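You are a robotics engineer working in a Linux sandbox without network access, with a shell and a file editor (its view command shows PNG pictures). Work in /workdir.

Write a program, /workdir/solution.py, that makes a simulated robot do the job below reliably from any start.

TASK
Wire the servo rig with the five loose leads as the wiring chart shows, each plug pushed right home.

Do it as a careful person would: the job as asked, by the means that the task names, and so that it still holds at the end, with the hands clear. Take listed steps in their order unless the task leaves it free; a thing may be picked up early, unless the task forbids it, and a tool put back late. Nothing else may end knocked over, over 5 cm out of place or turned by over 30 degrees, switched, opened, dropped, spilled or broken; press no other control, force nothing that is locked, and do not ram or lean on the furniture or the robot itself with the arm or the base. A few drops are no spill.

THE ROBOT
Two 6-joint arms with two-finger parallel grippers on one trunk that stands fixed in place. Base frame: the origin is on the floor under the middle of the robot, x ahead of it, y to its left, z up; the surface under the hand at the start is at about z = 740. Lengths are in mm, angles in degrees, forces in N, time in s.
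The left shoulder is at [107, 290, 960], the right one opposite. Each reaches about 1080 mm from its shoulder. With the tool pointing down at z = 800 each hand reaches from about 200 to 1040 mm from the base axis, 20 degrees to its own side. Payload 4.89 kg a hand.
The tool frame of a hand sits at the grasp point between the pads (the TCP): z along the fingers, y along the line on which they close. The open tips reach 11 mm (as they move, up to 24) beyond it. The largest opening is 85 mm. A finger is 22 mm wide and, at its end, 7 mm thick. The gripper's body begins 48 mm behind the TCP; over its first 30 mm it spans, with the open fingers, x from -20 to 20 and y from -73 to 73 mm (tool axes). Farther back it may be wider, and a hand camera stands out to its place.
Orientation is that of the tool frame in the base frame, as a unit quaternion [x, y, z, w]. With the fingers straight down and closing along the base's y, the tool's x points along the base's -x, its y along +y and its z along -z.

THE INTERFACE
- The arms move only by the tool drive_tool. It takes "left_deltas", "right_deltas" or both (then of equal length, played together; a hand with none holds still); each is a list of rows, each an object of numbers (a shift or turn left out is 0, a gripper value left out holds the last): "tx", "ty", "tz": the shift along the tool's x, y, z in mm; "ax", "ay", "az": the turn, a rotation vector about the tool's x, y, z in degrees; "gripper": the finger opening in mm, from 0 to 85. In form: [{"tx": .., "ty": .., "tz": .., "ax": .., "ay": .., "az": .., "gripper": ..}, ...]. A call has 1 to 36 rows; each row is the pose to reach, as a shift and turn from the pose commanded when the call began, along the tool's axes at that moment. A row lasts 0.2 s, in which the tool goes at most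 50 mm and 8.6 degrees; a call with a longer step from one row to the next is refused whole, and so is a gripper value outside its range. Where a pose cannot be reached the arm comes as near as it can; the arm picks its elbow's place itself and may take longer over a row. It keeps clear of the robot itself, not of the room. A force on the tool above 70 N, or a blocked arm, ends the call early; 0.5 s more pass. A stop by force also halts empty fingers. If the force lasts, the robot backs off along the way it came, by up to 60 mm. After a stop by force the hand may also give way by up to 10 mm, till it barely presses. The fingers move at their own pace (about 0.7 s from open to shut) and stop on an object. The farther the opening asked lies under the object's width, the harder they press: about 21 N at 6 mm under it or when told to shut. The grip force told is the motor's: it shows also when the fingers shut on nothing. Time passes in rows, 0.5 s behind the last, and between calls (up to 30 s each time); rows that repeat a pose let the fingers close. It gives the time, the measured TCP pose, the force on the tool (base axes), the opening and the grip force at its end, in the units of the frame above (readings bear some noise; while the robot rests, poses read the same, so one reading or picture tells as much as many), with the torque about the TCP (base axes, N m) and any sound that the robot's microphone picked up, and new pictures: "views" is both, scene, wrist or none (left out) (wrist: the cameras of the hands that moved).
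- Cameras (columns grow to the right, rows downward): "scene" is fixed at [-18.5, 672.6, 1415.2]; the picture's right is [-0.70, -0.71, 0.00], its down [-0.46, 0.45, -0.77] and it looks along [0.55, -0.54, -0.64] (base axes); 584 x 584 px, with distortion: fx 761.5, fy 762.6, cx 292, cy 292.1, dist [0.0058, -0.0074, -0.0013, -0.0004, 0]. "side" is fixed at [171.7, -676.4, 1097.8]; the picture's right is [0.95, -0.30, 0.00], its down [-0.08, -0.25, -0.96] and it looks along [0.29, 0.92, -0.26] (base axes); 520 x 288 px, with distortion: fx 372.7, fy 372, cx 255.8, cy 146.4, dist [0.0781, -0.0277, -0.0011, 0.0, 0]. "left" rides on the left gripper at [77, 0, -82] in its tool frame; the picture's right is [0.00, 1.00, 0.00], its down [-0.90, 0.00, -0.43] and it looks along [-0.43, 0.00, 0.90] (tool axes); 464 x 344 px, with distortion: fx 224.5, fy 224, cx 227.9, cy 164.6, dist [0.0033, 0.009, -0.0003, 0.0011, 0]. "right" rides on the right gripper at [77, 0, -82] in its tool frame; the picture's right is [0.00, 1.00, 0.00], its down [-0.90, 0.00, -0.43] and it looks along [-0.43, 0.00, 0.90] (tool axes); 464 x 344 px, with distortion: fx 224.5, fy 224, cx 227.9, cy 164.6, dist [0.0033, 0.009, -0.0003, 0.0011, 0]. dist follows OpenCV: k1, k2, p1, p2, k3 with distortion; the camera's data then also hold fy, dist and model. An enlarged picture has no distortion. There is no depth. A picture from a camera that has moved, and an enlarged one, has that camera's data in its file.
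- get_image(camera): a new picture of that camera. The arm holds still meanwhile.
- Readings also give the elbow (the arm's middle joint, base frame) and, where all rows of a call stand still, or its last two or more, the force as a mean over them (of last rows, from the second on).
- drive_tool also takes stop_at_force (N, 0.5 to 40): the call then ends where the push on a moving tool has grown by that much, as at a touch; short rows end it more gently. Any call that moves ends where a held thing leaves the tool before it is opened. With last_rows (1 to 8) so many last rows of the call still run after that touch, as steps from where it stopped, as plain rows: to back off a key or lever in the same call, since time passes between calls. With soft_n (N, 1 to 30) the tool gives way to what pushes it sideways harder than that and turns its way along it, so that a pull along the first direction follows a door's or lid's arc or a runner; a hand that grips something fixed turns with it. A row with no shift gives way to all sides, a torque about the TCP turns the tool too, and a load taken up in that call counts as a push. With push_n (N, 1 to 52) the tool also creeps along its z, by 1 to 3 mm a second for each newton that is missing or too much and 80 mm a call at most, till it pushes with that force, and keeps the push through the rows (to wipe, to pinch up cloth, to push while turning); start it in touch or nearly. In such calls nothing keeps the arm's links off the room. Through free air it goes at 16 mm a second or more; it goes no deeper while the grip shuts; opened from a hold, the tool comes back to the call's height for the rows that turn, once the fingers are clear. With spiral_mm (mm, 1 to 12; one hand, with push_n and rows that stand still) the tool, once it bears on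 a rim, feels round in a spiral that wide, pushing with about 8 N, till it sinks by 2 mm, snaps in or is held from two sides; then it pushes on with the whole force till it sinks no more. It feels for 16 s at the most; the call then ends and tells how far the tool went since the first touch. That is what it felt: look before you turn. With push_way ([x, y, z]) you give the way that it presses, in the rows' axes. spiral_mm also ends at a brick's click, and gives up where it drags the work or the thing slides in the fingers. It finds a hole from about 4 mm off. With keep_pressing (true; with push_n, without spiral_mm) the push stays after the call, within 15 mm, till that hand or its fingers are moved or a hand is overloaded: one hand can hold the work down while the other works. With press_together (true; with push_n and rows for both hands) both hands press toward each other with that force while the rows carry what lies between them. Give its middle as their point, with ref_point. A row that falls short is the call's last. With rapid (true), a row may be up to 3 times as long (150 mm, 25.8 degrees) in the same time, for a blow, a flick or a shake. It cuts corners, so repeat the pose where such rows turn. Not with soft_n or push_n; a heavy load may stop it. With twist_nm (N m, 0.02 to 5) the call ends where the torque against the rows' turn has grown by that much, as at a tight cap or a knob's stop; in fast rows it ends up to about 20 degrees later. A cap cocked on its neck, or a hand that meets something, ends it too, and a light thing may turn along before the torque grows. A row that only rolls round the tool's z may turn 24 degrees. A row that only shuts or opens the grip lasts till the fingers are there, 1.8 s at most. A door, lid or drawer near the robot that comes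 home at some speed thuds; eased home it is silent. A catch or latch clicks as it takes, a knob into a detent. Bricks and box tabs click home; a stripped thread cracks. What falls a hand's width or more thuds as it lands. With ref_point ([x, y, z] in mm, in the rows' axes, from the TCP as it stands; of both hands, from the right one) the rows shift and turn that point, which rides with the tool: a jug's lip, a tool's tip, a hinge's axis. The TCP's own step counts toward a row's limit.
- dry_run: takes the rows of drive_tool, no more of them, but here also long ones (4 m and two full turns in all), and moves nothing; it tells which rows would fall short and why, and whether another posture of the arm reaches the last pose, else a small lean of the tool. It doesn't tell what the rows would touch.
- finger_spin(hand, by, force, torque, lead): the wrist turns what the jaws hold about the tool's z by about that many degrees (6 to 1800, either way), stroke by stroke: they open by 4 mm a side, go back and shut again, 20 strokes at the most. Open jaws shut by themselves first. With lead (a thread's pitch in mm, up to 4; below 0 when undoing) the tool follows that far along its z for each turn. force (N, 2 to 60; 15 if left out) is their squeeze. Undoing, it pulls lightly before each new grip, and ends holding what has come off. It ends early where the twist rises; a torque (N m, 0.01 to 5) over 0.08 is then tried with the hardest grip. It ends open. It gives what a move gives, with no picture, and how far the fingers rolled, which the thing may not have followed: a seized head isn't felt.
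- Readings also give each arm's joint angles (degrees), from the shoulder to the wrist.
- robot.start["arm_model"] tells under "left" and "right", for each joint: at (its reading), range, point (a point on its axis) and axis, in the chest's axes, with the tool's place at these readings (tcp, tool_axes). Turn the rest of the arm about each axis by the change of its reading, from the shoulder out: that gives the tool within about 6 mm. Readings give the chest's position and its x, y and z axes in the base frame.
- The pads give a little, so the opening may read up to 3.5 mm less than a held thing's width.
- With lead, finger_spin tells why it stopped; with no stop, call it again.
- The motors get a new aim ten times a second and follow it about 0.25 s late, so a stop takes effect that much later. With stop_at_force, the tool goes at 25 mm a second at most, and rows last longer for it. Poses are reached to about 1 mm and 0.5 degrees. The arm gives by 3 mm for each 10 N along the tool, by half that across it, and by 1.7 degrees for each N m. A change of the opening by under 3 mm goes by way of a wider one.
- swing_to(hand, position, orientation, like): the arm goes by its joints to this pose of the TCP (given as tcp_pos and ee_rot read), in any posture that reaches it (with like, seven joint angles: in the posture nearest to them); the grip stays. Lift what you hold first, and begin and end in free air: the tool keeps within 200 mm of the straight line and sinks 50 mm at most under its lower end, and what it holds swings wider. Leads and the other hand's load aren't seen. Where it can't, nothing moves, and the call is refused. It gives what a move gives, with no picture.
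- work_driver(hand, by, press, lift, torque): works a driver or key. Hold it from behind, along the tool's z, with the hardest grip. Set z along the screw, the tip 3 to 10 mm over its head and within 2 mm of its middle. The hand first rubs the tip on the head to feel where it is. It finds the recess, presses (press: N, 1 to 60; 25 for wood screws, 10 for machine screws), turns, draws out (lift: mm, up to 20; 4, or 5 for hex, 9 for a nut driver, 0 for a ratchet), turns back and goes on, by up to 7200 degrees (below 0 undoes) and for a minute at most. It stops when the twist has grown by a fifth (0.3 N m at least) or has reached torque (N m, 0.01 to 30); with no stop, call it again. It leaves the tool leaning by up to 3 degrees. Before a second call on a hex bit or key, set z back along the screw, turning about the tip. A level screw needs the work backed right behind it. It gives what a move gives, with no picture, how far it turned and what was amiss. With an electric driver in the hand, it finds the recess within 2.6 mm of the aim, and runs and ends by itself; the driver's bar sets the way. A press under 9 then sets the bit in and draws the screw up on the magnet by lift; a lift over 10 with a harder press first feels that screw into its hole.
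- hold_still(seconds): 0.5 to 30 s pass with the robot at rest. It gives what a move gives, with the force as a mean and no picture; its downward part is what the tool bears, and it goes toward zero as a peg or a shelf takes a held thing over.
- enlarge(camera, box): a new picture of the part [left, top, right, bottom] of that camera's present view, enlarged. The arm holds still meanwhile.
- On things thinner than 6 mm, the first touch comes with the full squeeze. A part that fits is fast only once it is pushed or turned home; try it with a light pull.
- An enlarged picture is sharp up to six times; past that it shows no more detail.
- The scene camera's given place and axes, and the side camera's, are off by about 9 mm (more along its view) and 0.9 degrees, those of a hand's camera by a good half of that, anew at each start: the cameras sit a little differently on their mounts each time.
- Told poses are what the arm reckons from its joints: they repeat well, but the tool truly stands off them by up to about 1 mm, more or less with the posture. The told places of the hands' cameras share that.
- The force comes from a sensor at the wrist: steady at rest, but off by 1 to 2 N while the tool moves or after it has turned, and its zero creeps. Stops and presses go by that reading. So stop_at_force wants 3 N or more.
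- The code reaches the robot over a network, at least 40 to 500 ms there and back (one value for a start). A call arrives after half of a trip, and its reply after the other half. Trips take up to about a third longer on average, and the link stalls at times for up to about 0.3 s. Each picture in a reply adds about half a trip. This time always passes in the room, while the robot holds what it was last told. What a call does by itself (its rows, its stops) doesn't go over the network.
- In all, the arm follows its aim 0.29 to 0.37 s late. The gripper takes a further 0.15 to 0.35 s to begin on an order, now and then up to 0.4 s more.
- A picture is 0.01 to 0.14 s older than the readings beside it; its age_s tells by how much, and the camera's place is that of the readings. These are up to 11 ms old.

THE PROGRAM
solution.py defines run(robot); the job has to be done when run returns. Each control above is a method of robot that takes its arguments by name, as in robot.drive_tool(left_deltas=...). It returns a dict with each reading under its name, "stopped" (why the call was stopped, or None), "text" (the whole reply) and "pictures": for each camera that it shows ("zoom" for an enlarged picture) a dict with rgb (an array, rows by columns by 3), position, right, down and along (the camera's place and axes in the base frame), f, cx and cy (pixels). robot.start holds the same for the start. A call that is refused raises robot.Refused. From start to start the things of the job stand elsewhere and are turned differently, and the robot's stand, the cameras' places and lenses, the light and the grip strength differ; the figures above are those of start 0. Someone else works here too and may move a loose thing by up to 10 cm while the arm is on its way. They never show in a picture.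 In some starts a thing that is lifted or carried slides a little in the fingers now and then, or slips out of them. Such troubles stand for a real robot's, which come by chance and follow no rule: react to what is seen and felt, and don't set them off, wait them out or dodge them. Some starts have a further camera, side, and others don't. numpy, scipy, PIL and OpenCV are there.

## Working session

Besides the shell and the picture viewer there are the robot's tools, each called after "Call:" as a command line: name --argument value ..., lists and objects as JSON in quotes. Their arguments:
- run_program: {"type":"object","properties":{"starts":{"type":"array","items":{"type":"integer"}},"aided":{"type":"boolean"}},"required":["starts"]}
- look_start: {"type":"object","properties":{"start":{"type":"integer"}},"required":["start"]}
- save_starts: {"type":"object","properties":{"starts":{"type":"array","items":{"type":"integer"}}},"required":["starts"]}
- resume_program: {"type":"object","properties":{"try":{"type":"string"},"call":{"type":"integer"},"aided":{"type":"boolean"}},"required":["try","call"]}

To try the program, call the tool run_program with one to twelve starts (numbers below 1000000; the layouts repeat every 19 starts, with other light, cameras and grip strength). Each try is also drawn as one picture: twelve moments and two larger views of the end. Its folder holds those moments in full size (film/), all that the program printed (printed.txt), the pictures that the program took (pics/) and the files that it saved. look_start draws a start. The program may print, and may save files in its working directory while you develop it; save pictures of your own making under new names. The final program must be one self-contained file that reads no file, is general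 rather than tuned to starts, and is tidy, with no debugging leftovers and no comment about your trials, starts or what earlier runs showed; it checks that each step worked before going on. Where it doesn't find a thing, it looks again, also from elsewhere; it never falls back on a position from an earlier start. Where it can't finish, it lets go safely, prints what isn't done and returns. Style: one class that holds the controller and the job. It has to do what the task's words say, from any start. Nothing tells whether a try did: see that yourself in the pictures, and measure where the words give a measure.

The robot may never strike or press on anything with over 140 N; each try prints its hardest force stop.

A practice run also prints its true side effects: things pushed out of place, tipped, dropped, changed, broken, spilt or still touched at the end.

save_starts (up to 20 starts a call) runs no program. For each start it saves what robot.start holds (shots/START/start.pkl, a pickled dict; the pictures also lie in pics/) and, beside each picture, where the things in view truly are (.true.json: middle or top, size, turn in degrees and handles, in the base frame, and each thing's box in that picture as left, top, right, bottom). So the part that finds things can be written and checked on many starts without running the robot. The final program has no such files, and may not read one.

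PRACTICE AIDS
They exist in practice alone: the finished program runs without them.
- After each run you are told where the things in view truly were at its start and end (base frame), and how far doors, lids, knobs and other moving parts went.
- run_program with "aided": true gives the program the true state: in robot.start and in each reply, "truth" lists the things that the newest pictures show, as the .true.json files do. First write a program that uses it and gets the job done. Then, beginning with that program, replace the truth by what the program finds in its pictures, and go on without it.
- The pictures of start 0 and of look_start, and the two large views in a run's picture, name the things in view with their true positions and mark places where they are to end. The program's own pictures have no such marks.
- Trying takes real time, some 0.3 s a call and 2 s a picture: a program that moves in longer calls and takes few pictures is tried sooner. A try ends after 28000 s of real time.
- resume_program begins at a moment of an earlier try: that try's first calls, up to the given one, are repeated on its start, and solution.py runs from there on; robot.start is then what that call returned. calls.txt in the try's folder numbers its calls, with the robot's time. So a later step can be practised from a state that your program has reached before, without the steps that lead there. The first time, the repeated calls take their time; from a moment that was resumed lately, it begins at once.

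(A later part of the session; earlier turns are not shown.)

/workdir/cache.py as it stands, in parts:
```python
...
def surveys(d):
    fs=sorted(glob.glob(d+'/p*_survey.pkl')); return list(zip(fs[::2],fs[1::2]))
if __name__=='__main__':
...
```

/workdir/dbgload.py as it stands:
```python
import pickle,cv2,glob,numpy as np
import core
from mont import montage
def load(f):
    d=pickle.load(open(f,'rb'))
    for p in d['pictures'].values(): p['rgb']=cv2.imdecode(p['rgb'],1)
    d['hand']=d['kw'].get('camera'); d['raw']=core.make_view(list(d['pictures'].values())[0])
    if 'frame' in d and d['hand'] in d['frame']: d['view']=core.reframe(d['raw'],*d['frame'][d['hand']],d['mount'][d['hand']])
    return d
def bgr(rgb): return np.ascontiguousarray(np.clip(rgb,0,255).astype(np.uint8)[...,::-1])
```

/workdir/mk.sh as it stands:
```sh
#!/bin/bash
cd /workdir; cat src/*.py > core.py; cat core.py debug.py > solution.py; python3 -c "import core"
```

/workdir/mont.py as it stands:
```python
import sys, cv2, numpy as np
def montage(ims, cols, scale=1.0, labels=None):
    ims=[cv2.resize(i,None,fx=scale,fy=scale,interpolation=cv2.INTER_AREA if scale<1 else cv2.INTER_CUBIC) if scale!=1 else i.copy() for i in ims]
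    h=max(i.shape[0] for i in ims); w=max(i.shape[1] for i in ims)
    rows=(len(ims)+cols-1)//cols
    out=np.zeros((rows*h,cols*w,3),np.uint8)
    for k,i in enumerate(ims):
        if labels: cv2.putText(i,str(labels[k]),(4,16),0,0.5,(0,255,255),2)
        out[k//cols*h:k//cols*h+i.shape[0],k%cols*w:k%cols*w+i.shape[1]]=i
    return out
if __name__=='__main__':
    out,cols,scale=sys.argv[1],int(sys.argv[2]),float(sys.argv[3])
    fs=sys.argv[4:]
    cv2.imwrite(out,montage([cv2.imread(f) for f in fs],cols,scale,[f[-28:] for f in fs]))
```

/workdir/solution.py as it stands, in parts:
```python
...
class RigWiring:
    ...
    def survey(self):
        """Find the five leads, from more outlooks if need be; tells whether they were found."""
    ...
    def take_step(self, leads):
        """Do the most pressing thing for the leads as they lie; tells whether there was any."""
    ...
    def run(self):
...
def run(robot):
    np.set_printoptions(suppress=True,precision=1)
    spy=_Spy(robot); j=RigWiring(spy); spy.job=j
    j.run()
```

```bash
cd /workdir; cat > resume.py <<'E'
"""resume.py run call [max cycles]: solution that goes on from the survey after that call"""
from dbgload import *
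import sys,subprocess
subprocess.run('./mk.sh')
d,call=sys.argv[1],int(sys.argv[2])
f=[f for f in sorted(glob.glob(d+'/p*_survey.pkl')) if int(f.split('/p')[-1][:3])>call][0]
x=load(f); print(f,x['hand'],x['seated'])
A=lambda a:'np.array(%r)'%(np.asarray(a).tolist(),)
src=open('solution.py').read()
src=src.replace("    j.run()\n",f'''    j.frame={{{",".join(f"{h!r}:({A(v[0])},{A(v[1])})" for h,v in x['frame'].items())}}}
    j.mount={{{",".join(f"{h!r}:{A(v)}" for h,v in x['mount'].items())}}}
    j.seated={x['seated']!r}; j.hand={x['hand']!r}; spy.n={call}
    for _ in range({sys.argv[3] if len(sys.argv)>3 else 12}):
        if not (j.survey() and j.take_step(j.leads)): break
    print('seated',len(j.seated),j.sitting_out)
''')
open('solution.py','w').write(src)
E
sed -n 251,256p runs/008_start1/calls.txt; python3 resume.py runs/008_start1 253 5
```

```text
251 437.1 s drive_tool
252 437.4 s enlarge
253 440.8 s drive_tool
254 441.1 s enlarge
255 441.5 s enlarge
256 448.6 s drive_tool
runs/008_start1/p254_survey.pkl left {'SHOULDER IN': 'blue', 'CONTROLLER BUS': 'blue', 'WRIST IN': 'blue', 'ELBOW OUT': 'blue', 'ELBOW IN': 'blue', 'SHOULDER OUT': 'blue', 'CONTROLLER POWER': 'red', 'BATTERY POWER': 'red', 'STOP': 'yellow'}
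```

Call:
resume_program --try "008_start1" --call 253 --aided true

```text
start 1: the program ran to its end; ended at 510 s after 40 calls; force stops 0; side effects: none; picture: runs/009_start1/film.png
truly, at the start (base frame, mm): yellow lead middle [323.0, 111.0, 743.0]; yellow plug middle [439.0, 144.0, 747.0], turned -101.0 degrees; yellow plug middle [418.0, 36.0, 747.0], turned -101.0 degrees; red lead middle [277.0, 214.0, 743.0]; red plug middle [360.0, 270.0, 747.0], turned -76.0 degrees; red plug middle [376.0, 202.0, 747.0], turned -76.0 degrees; blue lead middle [279.0, -88.0, 743.0]; blue plug middle [366.0, -39.0, 747.0], turned -78.0 degrees; blue plug middle [375.0, -104.0, 747.0], turned -78.0 degrees; blue lead middle [290.0, -180.0, 743.0]; blue plug middle [389.0, -175.0, 747.0], turned -105.0 degrees; blue plug middle [368.0, -240.0, 747.0], turned -109.0 degrees; blue lead middle [392.0, -258.0, 743.0]; blue plug middle [477.0, -197.0, 747.0], turned -105.0 degrees; blue plug middle [459.0, -265.0, 747.0], turned -105.0 degrees; rig stop button middle [548.0, 285.0, 813.0], slid to -0.0 (shut 0.0, open 5.0)
truly, at the end (base frame, mm): yellow lead middle [408.0, 160.0, 757.0]; yellow plug middle [497.0, 285.0, 770.0], turned -90.0 degrees; yellow plug middle [497.0, 80.0, 770.0], turned -90.0 degrees; red lead middle [411.0, 118.0, 756.0]; red plug middle [497.0, 185.0, 769.0], turned -90.0 degrees; red plug middle [497.0, 35.0, 770.0], turned -90.0 degrees; blue lead middle [406.0, -63.0, 756.0]; blue plug middle [496.0, -10.0, 770.0], turned -90.0 degrees; blue plug middle [496.0, -116.0, 770.0], turned -90.0 degrees; blue lead middle [405.0, -195.0, 756.0]; blue plug middle [496.0, -154.0, 770.0], turned -90.0 degrees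; blue plug middle [496.0, -236.0, 770.0], turned -90.0 degrees; blue lead middle [426.0, -356.0, 756.0]; blue plug middle [496.0, -274.0, 770.0], turned -90.0 degrees; blue plug middle [496.0, -356.0, 770.0], turned -90.0 degrees
truly, parts that move: rig stop button slides from 0 (shut) to 5 (open) mm: -0 at the start, -0 to -0 on the way, -0 at the end
  ranked [(np.float64(22.9), 'CONTROLLER STOP')]
  grip CONTROLLER STOP 3 2.0 28 room -12.1 snag 10.5
442 draw_out CONTROLLER STOP [-40.  36.   7. -41.   0.]
  pull 6 [-77.  67.   0.] -46 to [-215.  148.] 13
  down [-0.1 -0.5 -0. ] [-0.5 -0.2  0.2]
  width 2.9
  ranked [(np.float64(0.6), 'CONTROLLER STOP')]
  grip CONTROLLER STOP 3 2.0 28 room 16.2 snag 0.5
472 plug_in CONTROLLER STOP [-156.   32.    7.  -62.    0.]
  hover [-0.7  0.6  0.  -0.5  0. ] 1.0
  down [-0.4 -0.3 -0.3] [-0.5  0.2  0.7]
  width 16.1
  slide 1.1 
  push -5.0 [-7.1 -0.5 -0. ] [-2.4  0.1 -0.9] 
  push 6.5 [-0.6 -0.4  0.1] [-21.1  -0.9   4.2] heard: snap
  check CONTROLLER STOP 0.7
  ranked []
seated 10 set()
```

```bash
cd /workdir; ./mk.sh; tail -8 solution.py
```

```text
            return r
        return call


def run(robot):
    np.set_printoptions(suppress=True,precision=1)
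    spy=_Spy(robot); j=RigWiring(spy); spy.job=j
    j.run()
```

Call:
run_program --starts '[0,2,5,10,12,16]' --aided true

```text
start 0: the program ran to its end; ended at 450 s after 240 calls; force stops 0; side effects: none; picture: runs/010_start0/film.png
truly, at the start (base frame, mm): yellow lead middle [371.0, 213.0, 743.0]; yellow plug middle [470.0, 282.0, 747.0], turned -82.0 degrees; yellow plug middle [485.0, 173.0, 747.0], turned -83.0 degrees; red lead middle [391.0, 393.0, 743.0]; red plug middle [491.0, 400.0, 747.0], turned -106.0 degrees; red plug middle [471.0, 332.0, 747.0], turned -106.0 degrees; blue lead middle [373.0, 142.0, 745.0]; blue plug middle [469.0, 123.0, 747.0], turned -124.0 degrees; blue plug middle [433.0, 62.0, 747.0], turned -121.0 degrees; blue lead middle [275.0, -11.0, 743.0]; blue plug middle [366.0, 29.0, 747.0], turned -87.0 degrees; blue plug middle [370.0, -41.0, 747.0], turned -87.0 degrees; blue lead middle [366.0, -130.0, 743.0]; blue plug middle [463.0, -106.0, 747.0], turned -97.0 degrees; blue plug middle [455.0, -176.0, 747.0], turned -97.0 degrees; rig stop button middle [598.0, 435.0, 813.0], slid to -0.0 (shut 0.0, open 5.0)
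truly, at the end (base frame, mm): yellow lead middle [453.0, 317.0, 754.0]; yellow plug middle [547.0, 435.0, 770.0], turned -90.0 degrees; yellow plug middle [547.0, 230.0, 770.0], turned -90.0 degrees; red lead middle [443.0, 275.0, 752.0]; red plug middle [482.0, 409.0, 747.0], turned -43.0 degrees; red plug middle [547.0, 185.0, 770.0], turned -90.0 degrees; blue lead middle [456.0, 87.0, 756.0]; blue plug middle [546.0, 140.0, 770.0], turned -90.0 degrees; blue plug middle [546.0, 34.0, 770.0], turned -90.0 degrees; blue lead middle [455.0, -45.0, 756.0]; blue plug middle [546.0, -4.0, 770.0], turned -90.0 degrees; blue plug middle [546.0, -86.0, 770.0], turned -90.0 degrees; blue lead middle [455.0, -165.0, 756.0]; blue plug middle [546.0, -124.0, 770.0], turned -90.0 degrees; blue plug middle [546.0, -206.0, 770.0], turned -90.0 degrees
truly, parts that move: rig stop button slides from 0 (shut) to 5 (open) mm: -0 at the start, -0 to -0 on the way, -0 at the end
0.2] [ 0.3 -0.3  0.5]
  width 16.0
  slide 0.2 
  push -3.0 [-5.1  0.4  0.3] [-10.6  -2.    0.5] 
  push 6.5 [0.3 0.3 0.3] [-22.3  -2.3   2.7] heard: snap
  check SHOULDER OUT 0.8
  ranked [(np.float64(20.1), 'CONTROLLER STOP'), (np.float64(20.3), 'STOP'), (np.float64(23.2), 'SHOULDER IN')]
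  grip CONTROLLER STOP 3 2.0 28 room 13.6 snag 2.0
245 plug_in CONTROLLER STOP [-74.  73.   7.   7.   0.]
  hover [-0.9  0.7  0.   0.1  0. ] 1.0
  down [ 0.3 -0.4 -0.3] [ 0.4  0.5 -0.2]
  width 16.0
  slide 0.1 
  push -5.0 [-6.1 -0.1 -0.1] [-5.2  2.7  1.8] 
  push 6.5 [ 0.6 -0.1 -0.1] [-18.7   3.    4.3] heard: snap
  check CONTROLLER STOP 0.4
  ranked [(np.float64(10.6), 'SHOULDER IN'), (np.float64(11.0), 'CONTROLLER POWER'), (np.float64(15.4), 'STOP')]
  grip SHOULDER IN 3 2.0 28 room 30.5 snag 0.0
290 plug_in SHOULDER IN [-124.  -39.    7.  -22.    0.]
  hover [-1.2  0.4  0.   0.5  0. ] 1.0
  down [ 0.1  0.2 -0.3] [-0.9 -0.2  0.5]
  width 16.0
  slide -0.5 
  push -3.0 [-5.1  0.1  0.1] [-6.1  0.4  1.9] 
  push 6.5 [0.9 0.5 0.2] [-19.2  -1.7   5. ] heard: snap
  check SHOULDER IN 0.7
  ranked [(np.float64(9.4), 'CONTROLLER BUS'), (np.float64(10.0), 'CONTROLLER POWER'), (np.float64(15.4), 'STOP')]
  grip CONTROLLER BUS 3 2.0 28 room 30.9 snag 0.0
324 plug_in CONTROLLER BUS [-81.  24.   7.  29.   0.]
  hover [-1.7  0.6  0.   0.1  0. ] 1.0
  down [0.3 0.1 0. ] [0.2 0.1 0.6]
  width 16.0
  slide -0.0 
  push -3.0 [-5.5  0.6  0.1] [-9.2 -0.3  0.5] 
  push 6.5 [ 0.   0.8 -0. ] [-22.  -2.   3.] heard: snap
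  check CONTROLLER BUS 1.0
  ranked [(np.float64(10.0), 'CONTROLLER POWER'), (np.float64(16.0), 'STOP'), (np.float64(18.9), 'BATTERY POWER')]
  grip CONTROLLER POWER 3 2.0 28 room 12.1 snag 0.0
373 plug_in CONTROLLER POWER [-87. 232.   7. -16.   0.]
  hover [-1.3  0.5  0.  -0.6  0. ] 1.0
  down [0.6 0.3 0.2] [0.5 0.3 0.7]
  width 16.0
  slide 0.4 
  push -5.0 [-6.2 -0.3  0.1] [-4.8 -0.   1.9] 
  push 6.5 [ 0.6 -0.3  0.1] [-19.1   1.3   4.5] heard: snap
  check CONTROLLER POWER 0.3
  ranked [(np.float64(7.3), 'STOP'), (np.float64(8.6), 'BATTERY POWER')]
  grip STOP 3 2.0 28 room 17.8 snag 2.4
408 plug_in STOP [-88. 184.   7.  -0.   0.]
  hover [-0.4  0.5  0.  -0.5  0. ] 1.0
  down [-0.2 -0.4 -0. ] [-0.2 -1.   0.6]
  width 16.0
  slide -0.5 
  push -5.0 [-6.1 -0.   0.1] [-4.1 -0.5  0.7] 
  push 6.5 [ 0.6 -0.1  0. ] [-18.9  -0.6   4.3] heard: snap
  check STOP 0.6
  ranked [(np.float64(19.4), 'BATTERY POWER')]
  grip BATTERY POWER 3 2.0 28 room -11.5 snag 9.4
seated 9 set()

start 2: the program ran to its end; ended at 488 s after 279 calls; force stops 0; side effects: none; picture: runs/010_start2/film.png
truly, at the start (base frame, mm): yellow lead middle [456.0, 338.0, 743.0]; yellow plug middle [572.0, 370.0, 747.0], turned -102.0 degrees; yellow plug middle [550.0, 262.0, 747.0], turned -102.0 degrees; red lead middle [408.0, 384.0, 744.0]; red plug middle [496.0, 432.0, 747.0], turned -82.0 degrees; red plug middle [505.0, 363.0, 747.0], turned -81.0 degrees; blue lead middle [475.0, 139.0, 743.0]; blue plug middle [574.0, 148.0, 747.0], turned -105.0 degrees; blue plug middle [556.0, 81.0, 747.0], turned -105.0 degrees; blue lead middle [427.0, -69.0, 743.0]; blue plug middle [512.0, -18.0, 747.0], turned -80.0 degrees; blue plug middle [524.0, -87.0, 747.0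], turned -80.0 degrees; blue lead middle [490.0, -83.0, 744.0]; blue plug middle [578.0, -36.0, 747.0], turned -82.0 degrees; blue plug middle [586.0, -105.0, 747.0], turned -82.0 degrees; rig stop button middle [648.0, 435.0, 813.0], slid to -0.0 (shut 0.0, open 5.0)
truly, at the end (base frame, mm): yellow lead middle [499.0, 333.0, 754.0]; yellow plug middle [597.0, 435.0, 770.0], turned -90.0 degrees; yellow plug middle [597.0, 230.0, 770.0], turned -90.0 degrees; red lead middle [509.0, 258.0, 758.0]; red plug middle [597.0, 335.0, 770.0], turned -90.0 degrees; red plug middle [597.0, 185.0, 770.0], turned -90.0 degrees; blue lead middle [506.0, 88.0, 756.0]; blue plug middle [596.0, 140.0, 770.0], turned -90.0 degrees; blue plug middle [596.0, 34.0, 770.0], turned -90.0 degrees; blue lead middle [505.0, -45.0, 756.0]; blue plug middle [596.0, -4.0, 770.0], turned -90.0 degrees; blue plug middle [596.0, -86.0, 770.0], turned -90.0 degrees; blue lead middle [504.0, -165.0, 757.0]; blue plug middle [595.0, -124.0, 771.0], turned -90.0 degrees; blue plug middle [596.0, -206.0, 770.0], turned -90.0 degrees
truly, parts that move: rig stop button slides from 0 (shut) to 5 (open) mm: -0 at the start, -0 to -0 on the way, -0 at the end
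ap
  check SHOULDER OUT 0.5
  ranked [(np.float64(30.5), 'ELBOW IN'), (np.float64(31.0), 'CONTROLLER POWER'), (np.float64(31.4), 'STOP')]
  grip ELBOW IN 3 2.0 22 room 3.1 snag 0.5
266 plug_in ELBOW IN [ -77. -203.    7.  -22.    0.]
  hover [-0.6  0.7  0.  -0.5  0. ] 1.0
  down [-0.1 -0.2 -0.5] [ 0.2 -0.  -0.3]
  width 16.1
  slide 0.2 
  push -3.0 [-5.3  0.2  0. ] [-6.  -1.1  2.1] 
  push 6.5 [0.4 0.3 0.2] [-18.3  -2.7   4.9] heard: snap
  check ELBOW IN 0.5
  ranked [(np.float64(24.4), 'ELBOW OUT'), (np.float64(24.6), 'CONTROLLER POWER'), (np.float64(25.2), 'STOP')]
  grip ELBOW OUT 8 2.0 22 room 0.5 snag 0.5
304 plug_in ELBOW OUT [ -34. -143.    7.   40.    0.]
  hover [-1.9  2.3  0.  -5.1  0. ] 1.0
  down [-0.   0.   0.2] [-0.3  0.1  0.3]
  width 16.1
  slide 0.5 
  push -3.0 [-4.8  0.   0.7] [-7.2  0.9  2.2] 
  push 6.5 [0.3 0.3 0.4] [-22.2  -1.2   5.8] heard: snap
  check ELBOW OUT 0.4
  ranked [(np.float64(17.8), 'CONTROLLER POWER'), (np.float64(18.3), 'STOP'), (np.float64(33.8), 'CONTROLLER STOP')]
  grip CONTROLLER POWER 3 2.0 28 room -8.2 snag 2.0
352 draw_out CONTROLLER POWER [-78. 252.   7.  64.   0.]
  pull 6 [-99. 209.   0.] 59 to [-134.  189.] -11
  down [-0.  -0.6  0.4] [ 1.3 -0.7  0.7]
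  width 2.9
  ranked [(np.float64(15.5), 'CONTROLLER POWER'), (np.float64(18.1), 'STOP'), (np.float64(25.6), 'CONTROLLER STOP')]
  grip CONTROLLER POWER 3 2.0 22 room -0.9 snag 0.0
374 plug_in CONTROLLER POWER [-53. 194.   7.  10.   0.]
  hover [-0.3  0.5  0.  -1.   0. ] 1.0
  down [ 0.3  0.4 -0.1] [0.8 0.3 0.4]
  width 16.1
  slide 0.1 
  push -5.0 [-5.9  0.2 -0.5] [-4.3 -0.8  1.7] 
  push 6.5 [ 0.5 -0.2 -0. ] [-18.8  -0.9   4. ] heard: snap
  check CONTROLLER POWER 0.6
  ranked [(np.float64(2.1), 'STOP'), (np.float64(10.5), 'CONTROLLER STOP')]
  grip STOP 3 2.0 28 room 4.4 snag 0.0
411 plug_in STOP [-38. 269.   7. -12.   0.]
  hover [ 0.2  0.9  0.  -0.2  0. ] 1.0
  down [0.1 0.2 0.2] [0. 1. 1.]
  width 16.1
  slide -0.5 
  push -5.0 [-6.  -0.1 -0. ] [-3.2  1.   1.9] 
  push 6.5 [0.9 0.  0.1] [-19.2   1.4   5.4] heard: snap
  check STOP 0.7
  ranked [(np.float64(0.5), 'CONTROLLER STOP')]
  grip CONTROLLER STOP 3 2.0 28 room 30.2 snag 0.5
450 plug_in CONTROLLER STOP [-57. 162.   7. -19.   0.]
  hover [-0.3  0.3  0.  -0.9  0. ] 1.0
  down [ 0.3 -0.5  0.7] [ 0.5  0.4 -0.2]
  width 16.1
  slide 0.3 
  push -5.0 [-6.2 -0.1  0.1] [-5.  -0.3  1. ] 
  push 6.5 [ 0.4 -0.2  0.2] [-21.9   1.    6.6] heard: snap
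  check CONTROLLER STOP 0.6
  ranked []
seated 10 set()

start 5: the program ran to its end; ended at 272 s after 158 calls; force stops 0; side effects: none; picture: runs/010_start5/film.png
truly, at the start (base frame, mm): yellow lead middle [312.0, 143.0, 743.0]; yellow plug middle [427.0, 179.0, 747.0], turned -100.0 degrees; yellow plug middle [408.0, 70.0, 747.0], turned -100.0 degrees; red lead middle [363.0, 248.0, 743.0]; red plug middle [444.0, 307.0, 747.0], turned -74.0 degrees; red plug middle [463.0, 239.0, 747.0], turned -74.0 degrees; blue lead middle [390.0, 12.0, 743.0]; blue plug middle [487.0, 34.0, 747.0], turned -98.0 degrees; blue plug middle [477.0, -36.0, 747.0], turned -98.0 degrees; blue lead middle [379.0, -147.0, 743.0]; blue plug middle [478.0, -139.0, 747.0], turned -106.0 degrees; blue plug middle [459.0, -206.0, 747.0], turned -106.0 degrees; blue lead middle [299.0, -186.0, 744.0]; blue plug middle [394.0, -153.0, 747.0], turned -92.0 degrees; blue plug middle [389.0, -224.0, 747.0], turned -91.0 degrees; rig stop button middle [548.0, 335.0, 813.0], slid to -0.0 (shut 0.0, open 5.0)
truly, at the end (base frame, mm): yellow lead middle [403.0, 216.0, 755.0]; yellow plug middle [497.0, 335.0, 770.0], turned -90.0 degrees; yellow plug middle [497.0, 130.0, 770.0], turned -90.0 degrees; red lead middle [393.0, 176.0, 751.0]; red plug middle [426.0, 315.0, 747.0], turned -36.0 degrees; red plug middle [497.0, 85.0, 770.0], turned -90.0 degrees; blue lead middle [406.0, -13.0, 756.0]; blue plug middle [496.0, 40.0, 770.0], turned -90.0 degrees; blue plug middle [496.0, -66.0, 770.0], turned -90.0 degrees; blue lead middle [379.0, -147.0, 743.0]; blue plug middle [478.0, -139.0, 747.0], turned -106.0 degrees; blue plug middle [459.0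, -206.0, 747.0], turned -106.0 degrees; blue lead middle [299.0, -186.0, 744.0]; blue plug middle [394.0, -153.0, 747.0], turned -92.0 degrees; blue plug middle [389.0, -224.0, 747.0], turned -91.0 degrees
truly, parts that move: rig stop button slides from 0 (shut) to 5 (open) mm: -0 at the start, -0 to -0 on the way, -0 at the end
calibrated right True
calibrated left True
  ranked [(np.float64(27.1), 'CONTROLLER BUS'), (np.float64(27.9), 'CONTROLLER STOP'), (np.float64(27.9), 'WRIST IN')]
  grip CONTROLLER BUS 5.5 2.0 28 room 5.2 snag 0.0
65 plug_in CONTROLLER BUS [-21.  34.   7.  -8.   0.]
  hover [-1.4 -0.5  0.  -0.   0. ] 1.0
  down [ 0.  -0.4 -0.1] [0.2 0.1 0.3]
  width 16.0
  slide -0.2 
  push -3.0 [-4.9  0.6  0.4] [-6.3 -0.7  2.2] 
  push 6.5 [0.8 0.4 0.2] [-17.3  -1.2   3.4] heard: snap
  check CONTROLLER BUS 1.2
  ranked [(np.float64(23.9), 'SHOULDER IN'), (np.float64(24.6), 'CONTROLLER POWER'), (np.float64(24.9), 'WRIST IN')]
  grip SHOULDER IN 3 2.0 28 room 13.2 snag 0.0
96 plug_in SHOULDER IN [-32. -36.   7.  -8.   0.]
  hover [-0.2 -0.   0.   0.2  0. ] 1.0
  down [-0.3  0.  -0.3] [-0.1  0.1  0.1]
  width 16.0
  slide -0.1 
  push -3.0 [-5.3  0.6 -0.2] [-6.7 -0.   1.1] 
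  push 6.5 [0.3 0.4 0.1] [-19.2  -0.7   3.7] heard: snap
  check SHOULDER IN 0.8
  ranked [(np.float64(24.3), 'CONTROLLER POWER'), (np.float64(24.5), 'WRIST IN'), (np.float64(24.8), 'CONTROLLER STOP')]
  grip CONTROLLER POWER 3 2.0 28 room 22.1 snag 0.0
146 plug_in CONTROLLER POWER [-46. 240.   7.  16.   0.]
  hover [-0.3 -0.3  0.  -0.2  0. ] 1.0
  down [ 0.2  0.2 -0.2] [ 0.   0.  -0.6]
  width 16.0
  slide 0.3 
  push -5.0 [-6.3  0.8 -0.3] [-4.2  2.1  0.1] 
  push 6.5 [ 0.3  0.5 -0.1] [-18.7   3.7   4.9] heard: snap
  check CONTROLLER POWER 0.7
  ranked [(np.float64(21.5), 'CONTROLLER STOP'), (np.float64(22.2), 'WRIST IN'), (np.float64(22.3), 'BATTERY POWER')]
  grip CONTROLLER STOP 3 2.0 28 room 5.4 snag 0.0
176 plug_in CONTROLLER STOP [-101.   71.    7.   -9.    0.]
  hover [-0.4 -0.1  0.  -0.5  0. ] 1.0
  down [-0.2 -0.3  0.6] [ 0.2 -0.3  0. ]
  width 16.0
  slide -0.1 
  push -5.0 [-6.4  0.6 -0.2] [-4.7  0.1  2.6] 
  push 6.5 [ 0.3  0.6 -0. ] [-19.4   1.7   6.2] heard: snap
  check CONTROLLER STOP 0.9
  ranked [(np.float64(18.6), 'STOP'), (np.float64(19.5), 'WRIST IN'), (np.float64(20.1), 'BATTERY POWER')]
  grip STOP 3 2.0 28 room 22.8 snag 1.4
216 plug_in STOP [-82. 179.   7. -10.   0.]
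  hover [-0.4  0.1  0.  -0.6  0. ] 1.0
  down [-0.2  0.3 -0.1] [-0.2 -0.   0.2]
  width 16.0
  slide 0.1 
  push -5.0 [-6.5  0.5 -0.1] [-4.2  1.7  1.6] 
  push 6.5 [0.2 0.6 0.1] [-20.1   2.    4.4] heard: snap
  check STOP 0.9
survey: red 1 plugs
survey: red 1 plugs
survey: red 1 plugs
survey: red 1 plugs
seated 5 set()

start 10: the program ran to its end; ended at 723 s after 388 calls; force stops 0; side effects: none; picture: runs/010_start10/film.png
truly, at the start (base frame, mm): yellow lead middle [462.0, 91.0, 748.0]; yellow plug middle [526.0, 191.0, 747.0], turned -59.0 degrees; yellow plug middle [582.0, 96.0, 747.0], turned -59.0 degrees; red lead middle [399.0, 359.0, 743.0]; red plug middle [494.0, 389.0, 747.0], turned -93.0 degrees; red plug middle [491.0, 319.0, 747.0], turned -93.0 degrees; blue lead middle [363.0, 101.0, 743.0]; blue plug middle [447.0, 154.0, 747.0], turned -78.0 degrees; blue plug middle [461.0, 86.0, 747.0], turned -78.0 degrees; blue lead middle [444.0, -148.0, 743.0]; blue plug middle [520.0, -84.0, 747.0], turned -71.0 degrees; blue plug middle [543.0, -150.0, 747.0], turned -71.0 degrees; blue lead middle [449.0, -295.0, 743.0]; blue plug middle [506.0, -214.0, 747.0], turned -56.0 degrees; blue plug middle [546.0, -272.0, 747.0], turned -56.0 degrees; rig stop button middle [648.0, 385.0, 813.0], slid to -0.0 (shut 0.0, open 5.0)
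truly, at the end (base frame, mm): yellow lead middle [500.0, 274.0, 757.0]; yellow plug middle [596.0, 384.0, 770.0], turned -88.0 degrees; yellow plug middle [597.0, 180.0, 770.0], turned -90.0 degrees; red lead middle [517.0, 198.0, 757.0]; red plug middle [597.0, 285.0, 770.0], turned -90.0 degrees; red plug middle [597.0, 135.0, 770.0], turned -90.0 degrees; blue lead middle [506.0, 37.0, 756.0]; blue plug middle [596.0, 90.0, 770.0], turned -90.0 degrees; blue plug middle [596.0, -16.0, 770.0], turned -90.0 degrees; blue lead middle [505.0, -95.0, 756.0]; blue plug middle [596.0, -54.0, 770.0], turned -90.0 degrees; blue plug middle [596.0, -136.0, 770.0], turned -90.0 degrees; blue lead middle [505.0, -215.0, 756.0]; blue plug middle [596.0, -174.0, 770.0], turned -90.0 degrees; blue plug middle [596.0, -256.0, 770.0], turned -90.0 degrees
truly, parts that move: rig stop button slides from 0 (shut) to 5 (open) mm: -0 at the start, -0 to -0 on the way, -0 at the end
rd: snap
  check SHOULDER IN 0.1
  ranked [(np.float64(8.1), 'CONTROLLER BUS'), (np.float64(9.4), 'CONTROLLER POWER')]
  grip CONTROLLER BUS 3 2.0 28 room 29.7 snag 0.0
465 plug_in CONTROLLER BUS [-173.  133.    7.   89.    0.]
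  hover [-0.8 -0.3  0.   0.5  0. ] 1.0
  down [ 0.2  0.  -0.6] [ 0.3 -0.2  0.3]
  width 15.8
  slide 0.0 
  push -3.0 [-5.   0.3  0.1] [-5.2 -2.7  8.6] 
  push 6.5 [0.3 0.2 0.1] [-17.9  -4.3   9.4] heard: snap
  check CONTROLLER BUS 0.0
  ranked [(np.float64(8.1), 'CONTROLLER POWER')]
  grip CONTROLLER POWER 3 2.0 28 room 10.4 snag 7.9
514 draw_out CONTROLLER POWER [-59. 271.   7.  73.   0.]
  pull 11 [-81. 208.   0.] 66 to [-146.   62.] 1
  down [ 0.1  0.2 -0.2] [-0.2 -0.2  0.1]
  width 3.6
  check CONTROLLER STOP inf
  ranked [(np.float64(23.0), 'CONTROLLER POWER'), (np.float64(32.9), 'CONTROLLER STOP')]
  grip CONTROLLER POWER 3 5.2 28 room 4.8 snag 0.0
546 plug_in CONTROLLER POWER [-119.  213.    7.  106.    0.]
  hover [-0.7  0.2  0.  -0.1  0. ] 1.0
  down [ 0.4 -0.3  0.4] [0.  0.  0.6]
  width 15.8
  slide -2.3 
  lay down at [-95. 145.   7. -27.   0.]
  ranked [(np.float64(26.5), 'CONTROLLER POWER'), (np.float64(42.6), 'CONTROLLER STOP')]
  grip CONTROLLER POWER 3 2.0 28 room 29.3 snag 5.5
588 plug_in CONTROLLER POWER [-107.  168.    7.   22.    0.]
  hover [-0.3  0.5  0.   0.   0. ] 1.0
  down [ 0.1 -0.2  0.1] [-0.1 -0.5 -0.1]
  width 15.8
  slide 0.3 
  push -5.0 [-5.9  0.6  0.4] [-4.3  1.1  1.3] 
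  push 6.5 [0.4 0.2 0.3] [-17.7   3.7   4.1] heard: snap
  check CONTROLLER POWER 0.3
  ranked [(np.float64(21.8), 'CONTROLLER STOP')]
  grip CONTROLLER STOP 3 2.0 28 room -9.0 snag 10.5
625 draw_out CONTROLLER STOP [-135.   13.    7.  -81.    0.]
  pull 6 [-144.   61.    0.] -76 to [-207.  174.] 10
  down [-0.3 -0.1  0.1] [-0.1  0.1  0.2]
  width 3.2
  ranked [(np.float64(2.1), 'CONTROLLER STOP')]
  grip CONTROLLER STOP 3 2.0 28 room 34.3 snag 0.0
656 draw_out CONTROLLER STOP [-187.  131.    7.  -67.    0.]
  pull 5 [-206.  173.    0.] -62 to [-225.  208.] -2
  down [ 0.2  0.  -0.2] [-0.5  0.   1.8]
  width 2.9
  ranked [(np.float64(3.1), 'CONTROLLER STOP')]
  grip CONTROLLER STOP 3 2.0 28 room 34.0 snag 0.0
681 plug_in CONTROLLER STOP [-205.  166.    7.  -66.    0.]
  hover [-0.4  0.1  0.  -0.3  0. ] 1.0
  down [0.5 0.  0.4] [-0.6 -0.1  0.2]
  width 15.8
  slide -0.1 
  push -5.0 [-5.9  0.6 -0.3] [-4.4  2.  -1.1] 
  push 6.5 [ 0.5  0.6 -0.2] [-20.3   0.9   3.1] heard: snap
  check CONTROLLER STOP 0.5
  ranked []
seated 10 set()

start 12: the program ran to its end; ended at 436 s after 279 calls; force stops 0; side effects: none; picture: runs/010_start12/film.png
truly, at the start (base frame, mm): yellow lead middle [299.0, 125.0, 744.0]; yellow plug middle [418.0, 149.0, 747.0], turned -106.0 degrees; yellow plug middle [389.0, 43.0, 747.0], turned -106.0 degrees; red lead middle [351.0, 197.0, 743.0]; red plug middle [414.0, 274.0, 747.0], turned -60.0 degrees; red plug middle [449.0, 213.0, 747.0], turned -60.0 degrees; blue lead middle [289.0, -45.0, 743.0]; blue plug middle [378.0, -1.0, 747.0], turned -85.0 degrees; blue plug middle [385.0, -71.0, 747.0], turned -85.0 degrees; blue lead middle [286.0, -221.0, 744.0]; blue plug middle [376.0, -179.0, 747.0],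 turned -86.0 degrees; blue plug middle [382.0, -249.0, 747.0], turned -86.0 degrees; blue lead middle [327.0, -255.0, 743.0]; blue plug middle [418.0, -216.0, 747.0], turned -87.0 degrees; blue plug middle [422.0, -285.0, 747.0], turned -87.0 degrees; pliers middle [789.0, -377.0, 748.0], turned -12.0 degrees
truly, at the end (base frame, mm): yellow lead middle [399.0, 180.0, 753.0]; yellow plug middle [497.0, 285.0, 770.0], turned -90.0 degrees; yellow plug middle [497.0, 80.0, 770.0], turned -90.0 degrees; red lead middle [415.0, 95.0, 757.0]; red plug middle [497.0, 185.0, 770.0], turned -90.0 degrees; red plug middle [497.0, 35.0, 770.0], turned -90.0 degrees; blue lead middle [406.0, -65.0, 755.0]; blue plug middle [496.0, -10.0, 770.0], turned -90.0 degrees; blue plug middle [496.0, -116.0, 770.0], turned -90.0 degrees; blue lead middle [405.0, -195.0, 757.0]; blue plug middle [496.0, -154.0, 770.0], turned -90.0 degrees; blue plug middle [496.0, -236.0, 771.0], turned -90.0 degrees; blue lead middle [405.0, -309.0, 755.0]; blue plug middle [496.0, -274.0, 770.0], turned -90.0 degrees; blue plug middle [496.0, -356.0, 770.0], turned -90.0 degrees
truly, parts that move: rig stop button slides from 0 (shut) to 5 (open) mm: -0 at the start, -0 to -0 on the way, -0 at the end
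   0.9   6.3] heard: snap
  check SHOULDER OUT 0.7
  ranked [(np.float64(29.1), 'ELBOW IN'), (np.float64(29.3), 'CONTROLLER STOP'), (np.float64(31.0), 'CONTROLLER POWER')]
  grip ELBOW IN 3 5.2 22 room 0.1 snag 1.4
233 plug_in ELBOW IN [ -92. -247.    7.  -37.    0.]
  hover [-0.2 -0.4  0.  -1.   0. ] 1.0
  down [ 0.2 -0.5  0.4] [-0.1 -0.4  0.2]
  width 16.0
  slide 0.2 
  push -3.0 [-5.1  0.1  0.7] [-7.7  0.2  2.3] 
  push 6.5 [0.  0.2 0.6] [-21.3   1.7   3.6] heard: snap
  check ELBOW IN 0.5
  ranked [(np.float64(21.6), 'CONTROLLER STOP'), (np.float64(22.9), 'CONTROLLER POWER'), (np.float64(26.9), 'STOP')]
  grip CONTROLLER STOP 3 2.0 28 room 30.6 snag 0.0
274 plug_in CONTROLLER STOP [-121.   94.    7.  -15.    0.]
  hover [-0.1 -1.2  0.  -0.3  0. ] 1.0
  down [ 0.3 -0.4 -0.5] [-0.   0.2  0.4]
  width 16.0
  slide 0.0 
  push -5.0 [-6.3 -0.2  0. ] [-4.   0.7  0.9] 
  push 6.5 [ 0.2 -0.4  0. ] [-20.2   2.5   5.5] heard: snap
  check CONTROLLER STOP 0.8
  ranked [(np.float64(16.2), 'CONTROLLER POWER'), (np.float64(18.3), 'STOP'), (np.float64(30.7), 'BATTERY POWER')]
  grip CONTROLLER POWER 3 2.0 28 room 25.0 snag 5.5
304 plug_in CONTROLLER POWER [-59. 264.   7.  31.   0.]
  hover [-1.1 -0.5  0.  -0.5  0. ] 1.0
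  down [ 0.4  0.1 -0.2] [-0.3  0.1  0. ]
  width 16.0
  slide 0.3 
  push -5.0 [-6.4 -0.2  0. ] [-4.1 -1.7 -0.1] 
  push 6.5 [ 0.6 -0.1  0.2] [-19.2   0.2   5.3] heard: snap
  check CONTROLLER POWER 0.8
  ranked [(np.float64(11.4), 'STOP'), (np.float64(14.6), 'BATTERY POWER')]
  grip STOP 3 2.0 28 room 26.1 snag 1.8
340 plug_in STOP [-80. 208.   7.   6.   0.]
  hover [-1.2 -0.1  0.  -0.8  0. ] 1.0
  down [-0.3 -0.6 -0.2] [ 0.3  0.1 -0.4]
  width 16.0
  slide -0.2 
  push -5.0 [-6.2 -0.2 -0.3] [-3.7  0.2  0.3] 
  push 6.5 [ 0.3 -0.2 -0.1] [-21.2   0.3   4.8] heard: snap
  check STOP 0.9
  ranked [(np.float64(20.9), 'BATTERY POWER')]
  grip BATTERY POWER 3 2.0 28 room -3.2 snag 10.5
372 draw_out BATTERY POWER [-125.  319.    7.   87.    0.]
  pull 41 [-147.  139.    0.] -61 to [-91.  38.] -22
  down [0.1 0.1 0.4] [-0.2  0.1  1.5]
  width 2.3
  ranked [(np.float64(2.0), 'BATTERY POWER')]
  grip BATTERY POWER 3 5.2 28 room 31.0 snag 0.0
400 plug_in BATTERY POWER [-171.  214.    7.  102.    0.]
  hover [-0.8 -0.6  0.   0.6  0. ] 1.0
  down [0.2 0.1 0.1] [-0.   0.2  0.3]
  width 16.0
  slide -0.5 
  push -5.0 [-5.9 -0.1 -0.4] [-3.9  1.3 -0.6] 
  push 6.5 [ 0.9 -0.  -0.4] [-18.8   0.1   5.2] heard: snap
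  check BATTERY POWER 0.6
  ranked []
seated 10 set()

start 16: the program ran to its end; ended at 960 s after 542 calls; force stops 0; side effects: none; picture: runs/010_start16/film.png
truly, at the start (base frame, mm): yellow lead middle [348.0, 106.0, 744.0]; yellow plug middle [448.0, 182.0, 747.0], turned -85.0 degrees; yellow plug middle [458.0, 72.0, 747.0], turned -85.0 degrees; red lead middle [356.0, 362.0, 743.0]; red plug middle [449.0, 399.0, 747.0], turned -89.0 degrees; red plug middle [451.0, 329.0, 747.0], turned -89.0 degrees; blue lead middle [252.0, 128.0, 743.0]; blue plug middle [340.0, 174.0, 747.0], turned -83.0 degrees; blue plug middle [349.0, 105.0, 747.0], turned -83.0 degrees; blue lead middle [231.0, -103.0, 743.0]; blue plug middle [298.0, -30.0, 747.0], turned -63.0 degrees; blue plug middle [330.0, -93.0, 747.0], turned -63.0 degrees; blue lead middle [244.0, -221.0, 743.0]; blue plug middle [334.0, -179.0, 747.0], turned -85.0 degrees; blue plug middle [340.0, -248.0, 747.0], turned -85.0 degrees; rig stop button middle [548.0, 385.0, 813.0], slid to -0.0 (shut 0.0, open 5.0)
truly, at the end (base frame, mm): yellow lead middle [401.0, 274.0, 753.0]; yellow plug middle [497.0, 385.0, 770.0], turned -90.0 degrees; yellow plug middle [497.0, 180.0, 770.0], turned -90.0 degrees; red lead middle [436.0, 201.0, 765.0]; red plug middle [497.0, 285.0, 770.0], turned -90.0 degrees; red plug middle [497.0, 135.0, 770.0], turned -90.0 degrees; blue lead middle [413.0, 25.0, 759.0]; blue plug middle [496.0, 90.0, 770.0], turned -90.0 degrees; blue plug middle [474.0, -24.0, 751.0], turned 30.0 degrees; blue lead middle [347.0, -15.0, 751.0]; blue plug middle [222.0, -66.0, 750.0], turned -15.0 degrees; blue plug middle [496.0, -54.0,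 770.0], turned 90.0 degrees; blue lead middle [405.0, -215.0, 755.0]; blue plug middle [496.0, -174.0, 770.0], turned -90.0 degrees; blue plug middle [496.0, -256.0, 770.0], turned -90.0 degrees; wiring chart middle [729.0, 48.0, 873.0], turned -90.0 degrees
truly, parts that move: rig stop button slides from 0 (shut) to 5 (open) mm: -0 at the start, -0 to -0 on the way, -0 at the end
2]
  width 3.5
survey: red margin 999 [282]
survey: blue margin 999 [26, 28, 51]
survey: red margin 999 [299]
survey: blue margin 999 [25, 26, 58]
survey: red margin 999 [292]
survey: blue margin 999 [22, 22, 47]
survey: red margin 999 [301]
survey: blue margin 999 [29, 30, 50]
  ranked [(np.float64(3.0), 'SHOULDER IN')]
  grip SHOULDER IN 3 2.0 28 room 25.1 snag 0.0
757 plug_in SHOULDER IN [-167.  -47.    7.   -9.    0.]
  hover [1.  1.  0.  1.3 0. ] 0.98
  down [ 0.   0.3 -0.3] [ 0.5 -0.4  0.5]
  width 14.1
  slide 0.7 
  push -3.0 [-6.7  0.1 -1. ] [-12.   -1.9   1.9] 
  push 6.5 [-1.2 -0.1 -4.2] [-22.9  -0.1  -4.9] 
  lay down at [-95. -21.   7. -18.   0.]
survey: red margin 999 [286]
survey: blue margin 912 [28, 28, 58]
survey: red margin 999 [292]
survey: blue margin 872 [25, 27, 78]
survey: red margin 999 [286]
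survey: blue margin 999 [22, 23, 47]
survey: red margin 999 [285]
survey: blue margin 932 [28, 31, 59]
  ranked [(np.float64(4.0), 'SHOULDER IN')]
  grip SHOULDER IN 3 2.0 28 room 24.1 snag 0.0
818 plug_in SHOULDER IN [-114.  -35.    7.    7.    0.]
  hover [0.6 1.7 0.  1.8 0. ] 0.98
  down [ 0.   0.2 -0.3] [-0.2  0.2 -0.4]
  width 14.1
  slide 0.9 
  push -3.0 [-6.2 -0.1 -0.1] [-11.1   1.4   0.3] 
  push 6.5 [-0.3 -0.1 -4.5] [-20.3   1.2  -6.6] 
  check SHOULDER IN 11.0
survey: red margin 999 [277]
survey: blue margin 2 [25, 36, 68]
survey: red margin 999 [280]
survey: blue margin 83 [24, 27, 107]
survey: red margin 999 [290]
survey: blue margin 10 [22, 29, 37]
survey: red margin 999 [286]
survey: blue margin 15 [31, 37, 58]
873 unplug SHOULDER IN [ -13. -104.   30.    0.    0.]
  hover [ 2.9  0.5  0.  -0.1  0. ] 1.0
  down [-0.3  0.2 -0. ] [ 0.1  0.1 -0.6]
  width 16.0
  lay down at [-95. -21.   7. -18.   0.]
  check ELBOW IN inf
survey: red margin 999 [284]
survey: blue margin 851 [26, 64, 12]
survey: red margin 999 [283]
survey: blue margin 868 [25, 81, 13]
survey: red margin 999 [287]
survey: blue margin 774 [22, 51, 12]
survey: red margin 999 [294]
survey: blue margin 854 [30, 64, 12]
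  ranked [(np.float64(16.7), 'SHOULDER OUT'), (np.float64(18.3), 'ELBOW IN'), (np.float64(23.7), 'SHOULDER IN')]
  grip SHOULDER OUT 3 5.2 28 room 29.9 snag 0.0
929 plug_in SHOULDER OUT [-135.  -61.    7.  -61.    0.]
  hover [0.4 0.9 0.  0.1 0. ] 1.0
  down [0.  0.1 0.2] [-0.2  0.3  0.3]
  width 16.0
  slide -0.2 
  push -3.0 [-4.9  0.2  0.1] [-6.3 -3.9 -1.5] 
  push 6.5 [0.2 0.5 0.1] [-19.7  -4.1   2.6] heard: snap
  check SHOULDER OUT 0.8
seated 8 set()
```

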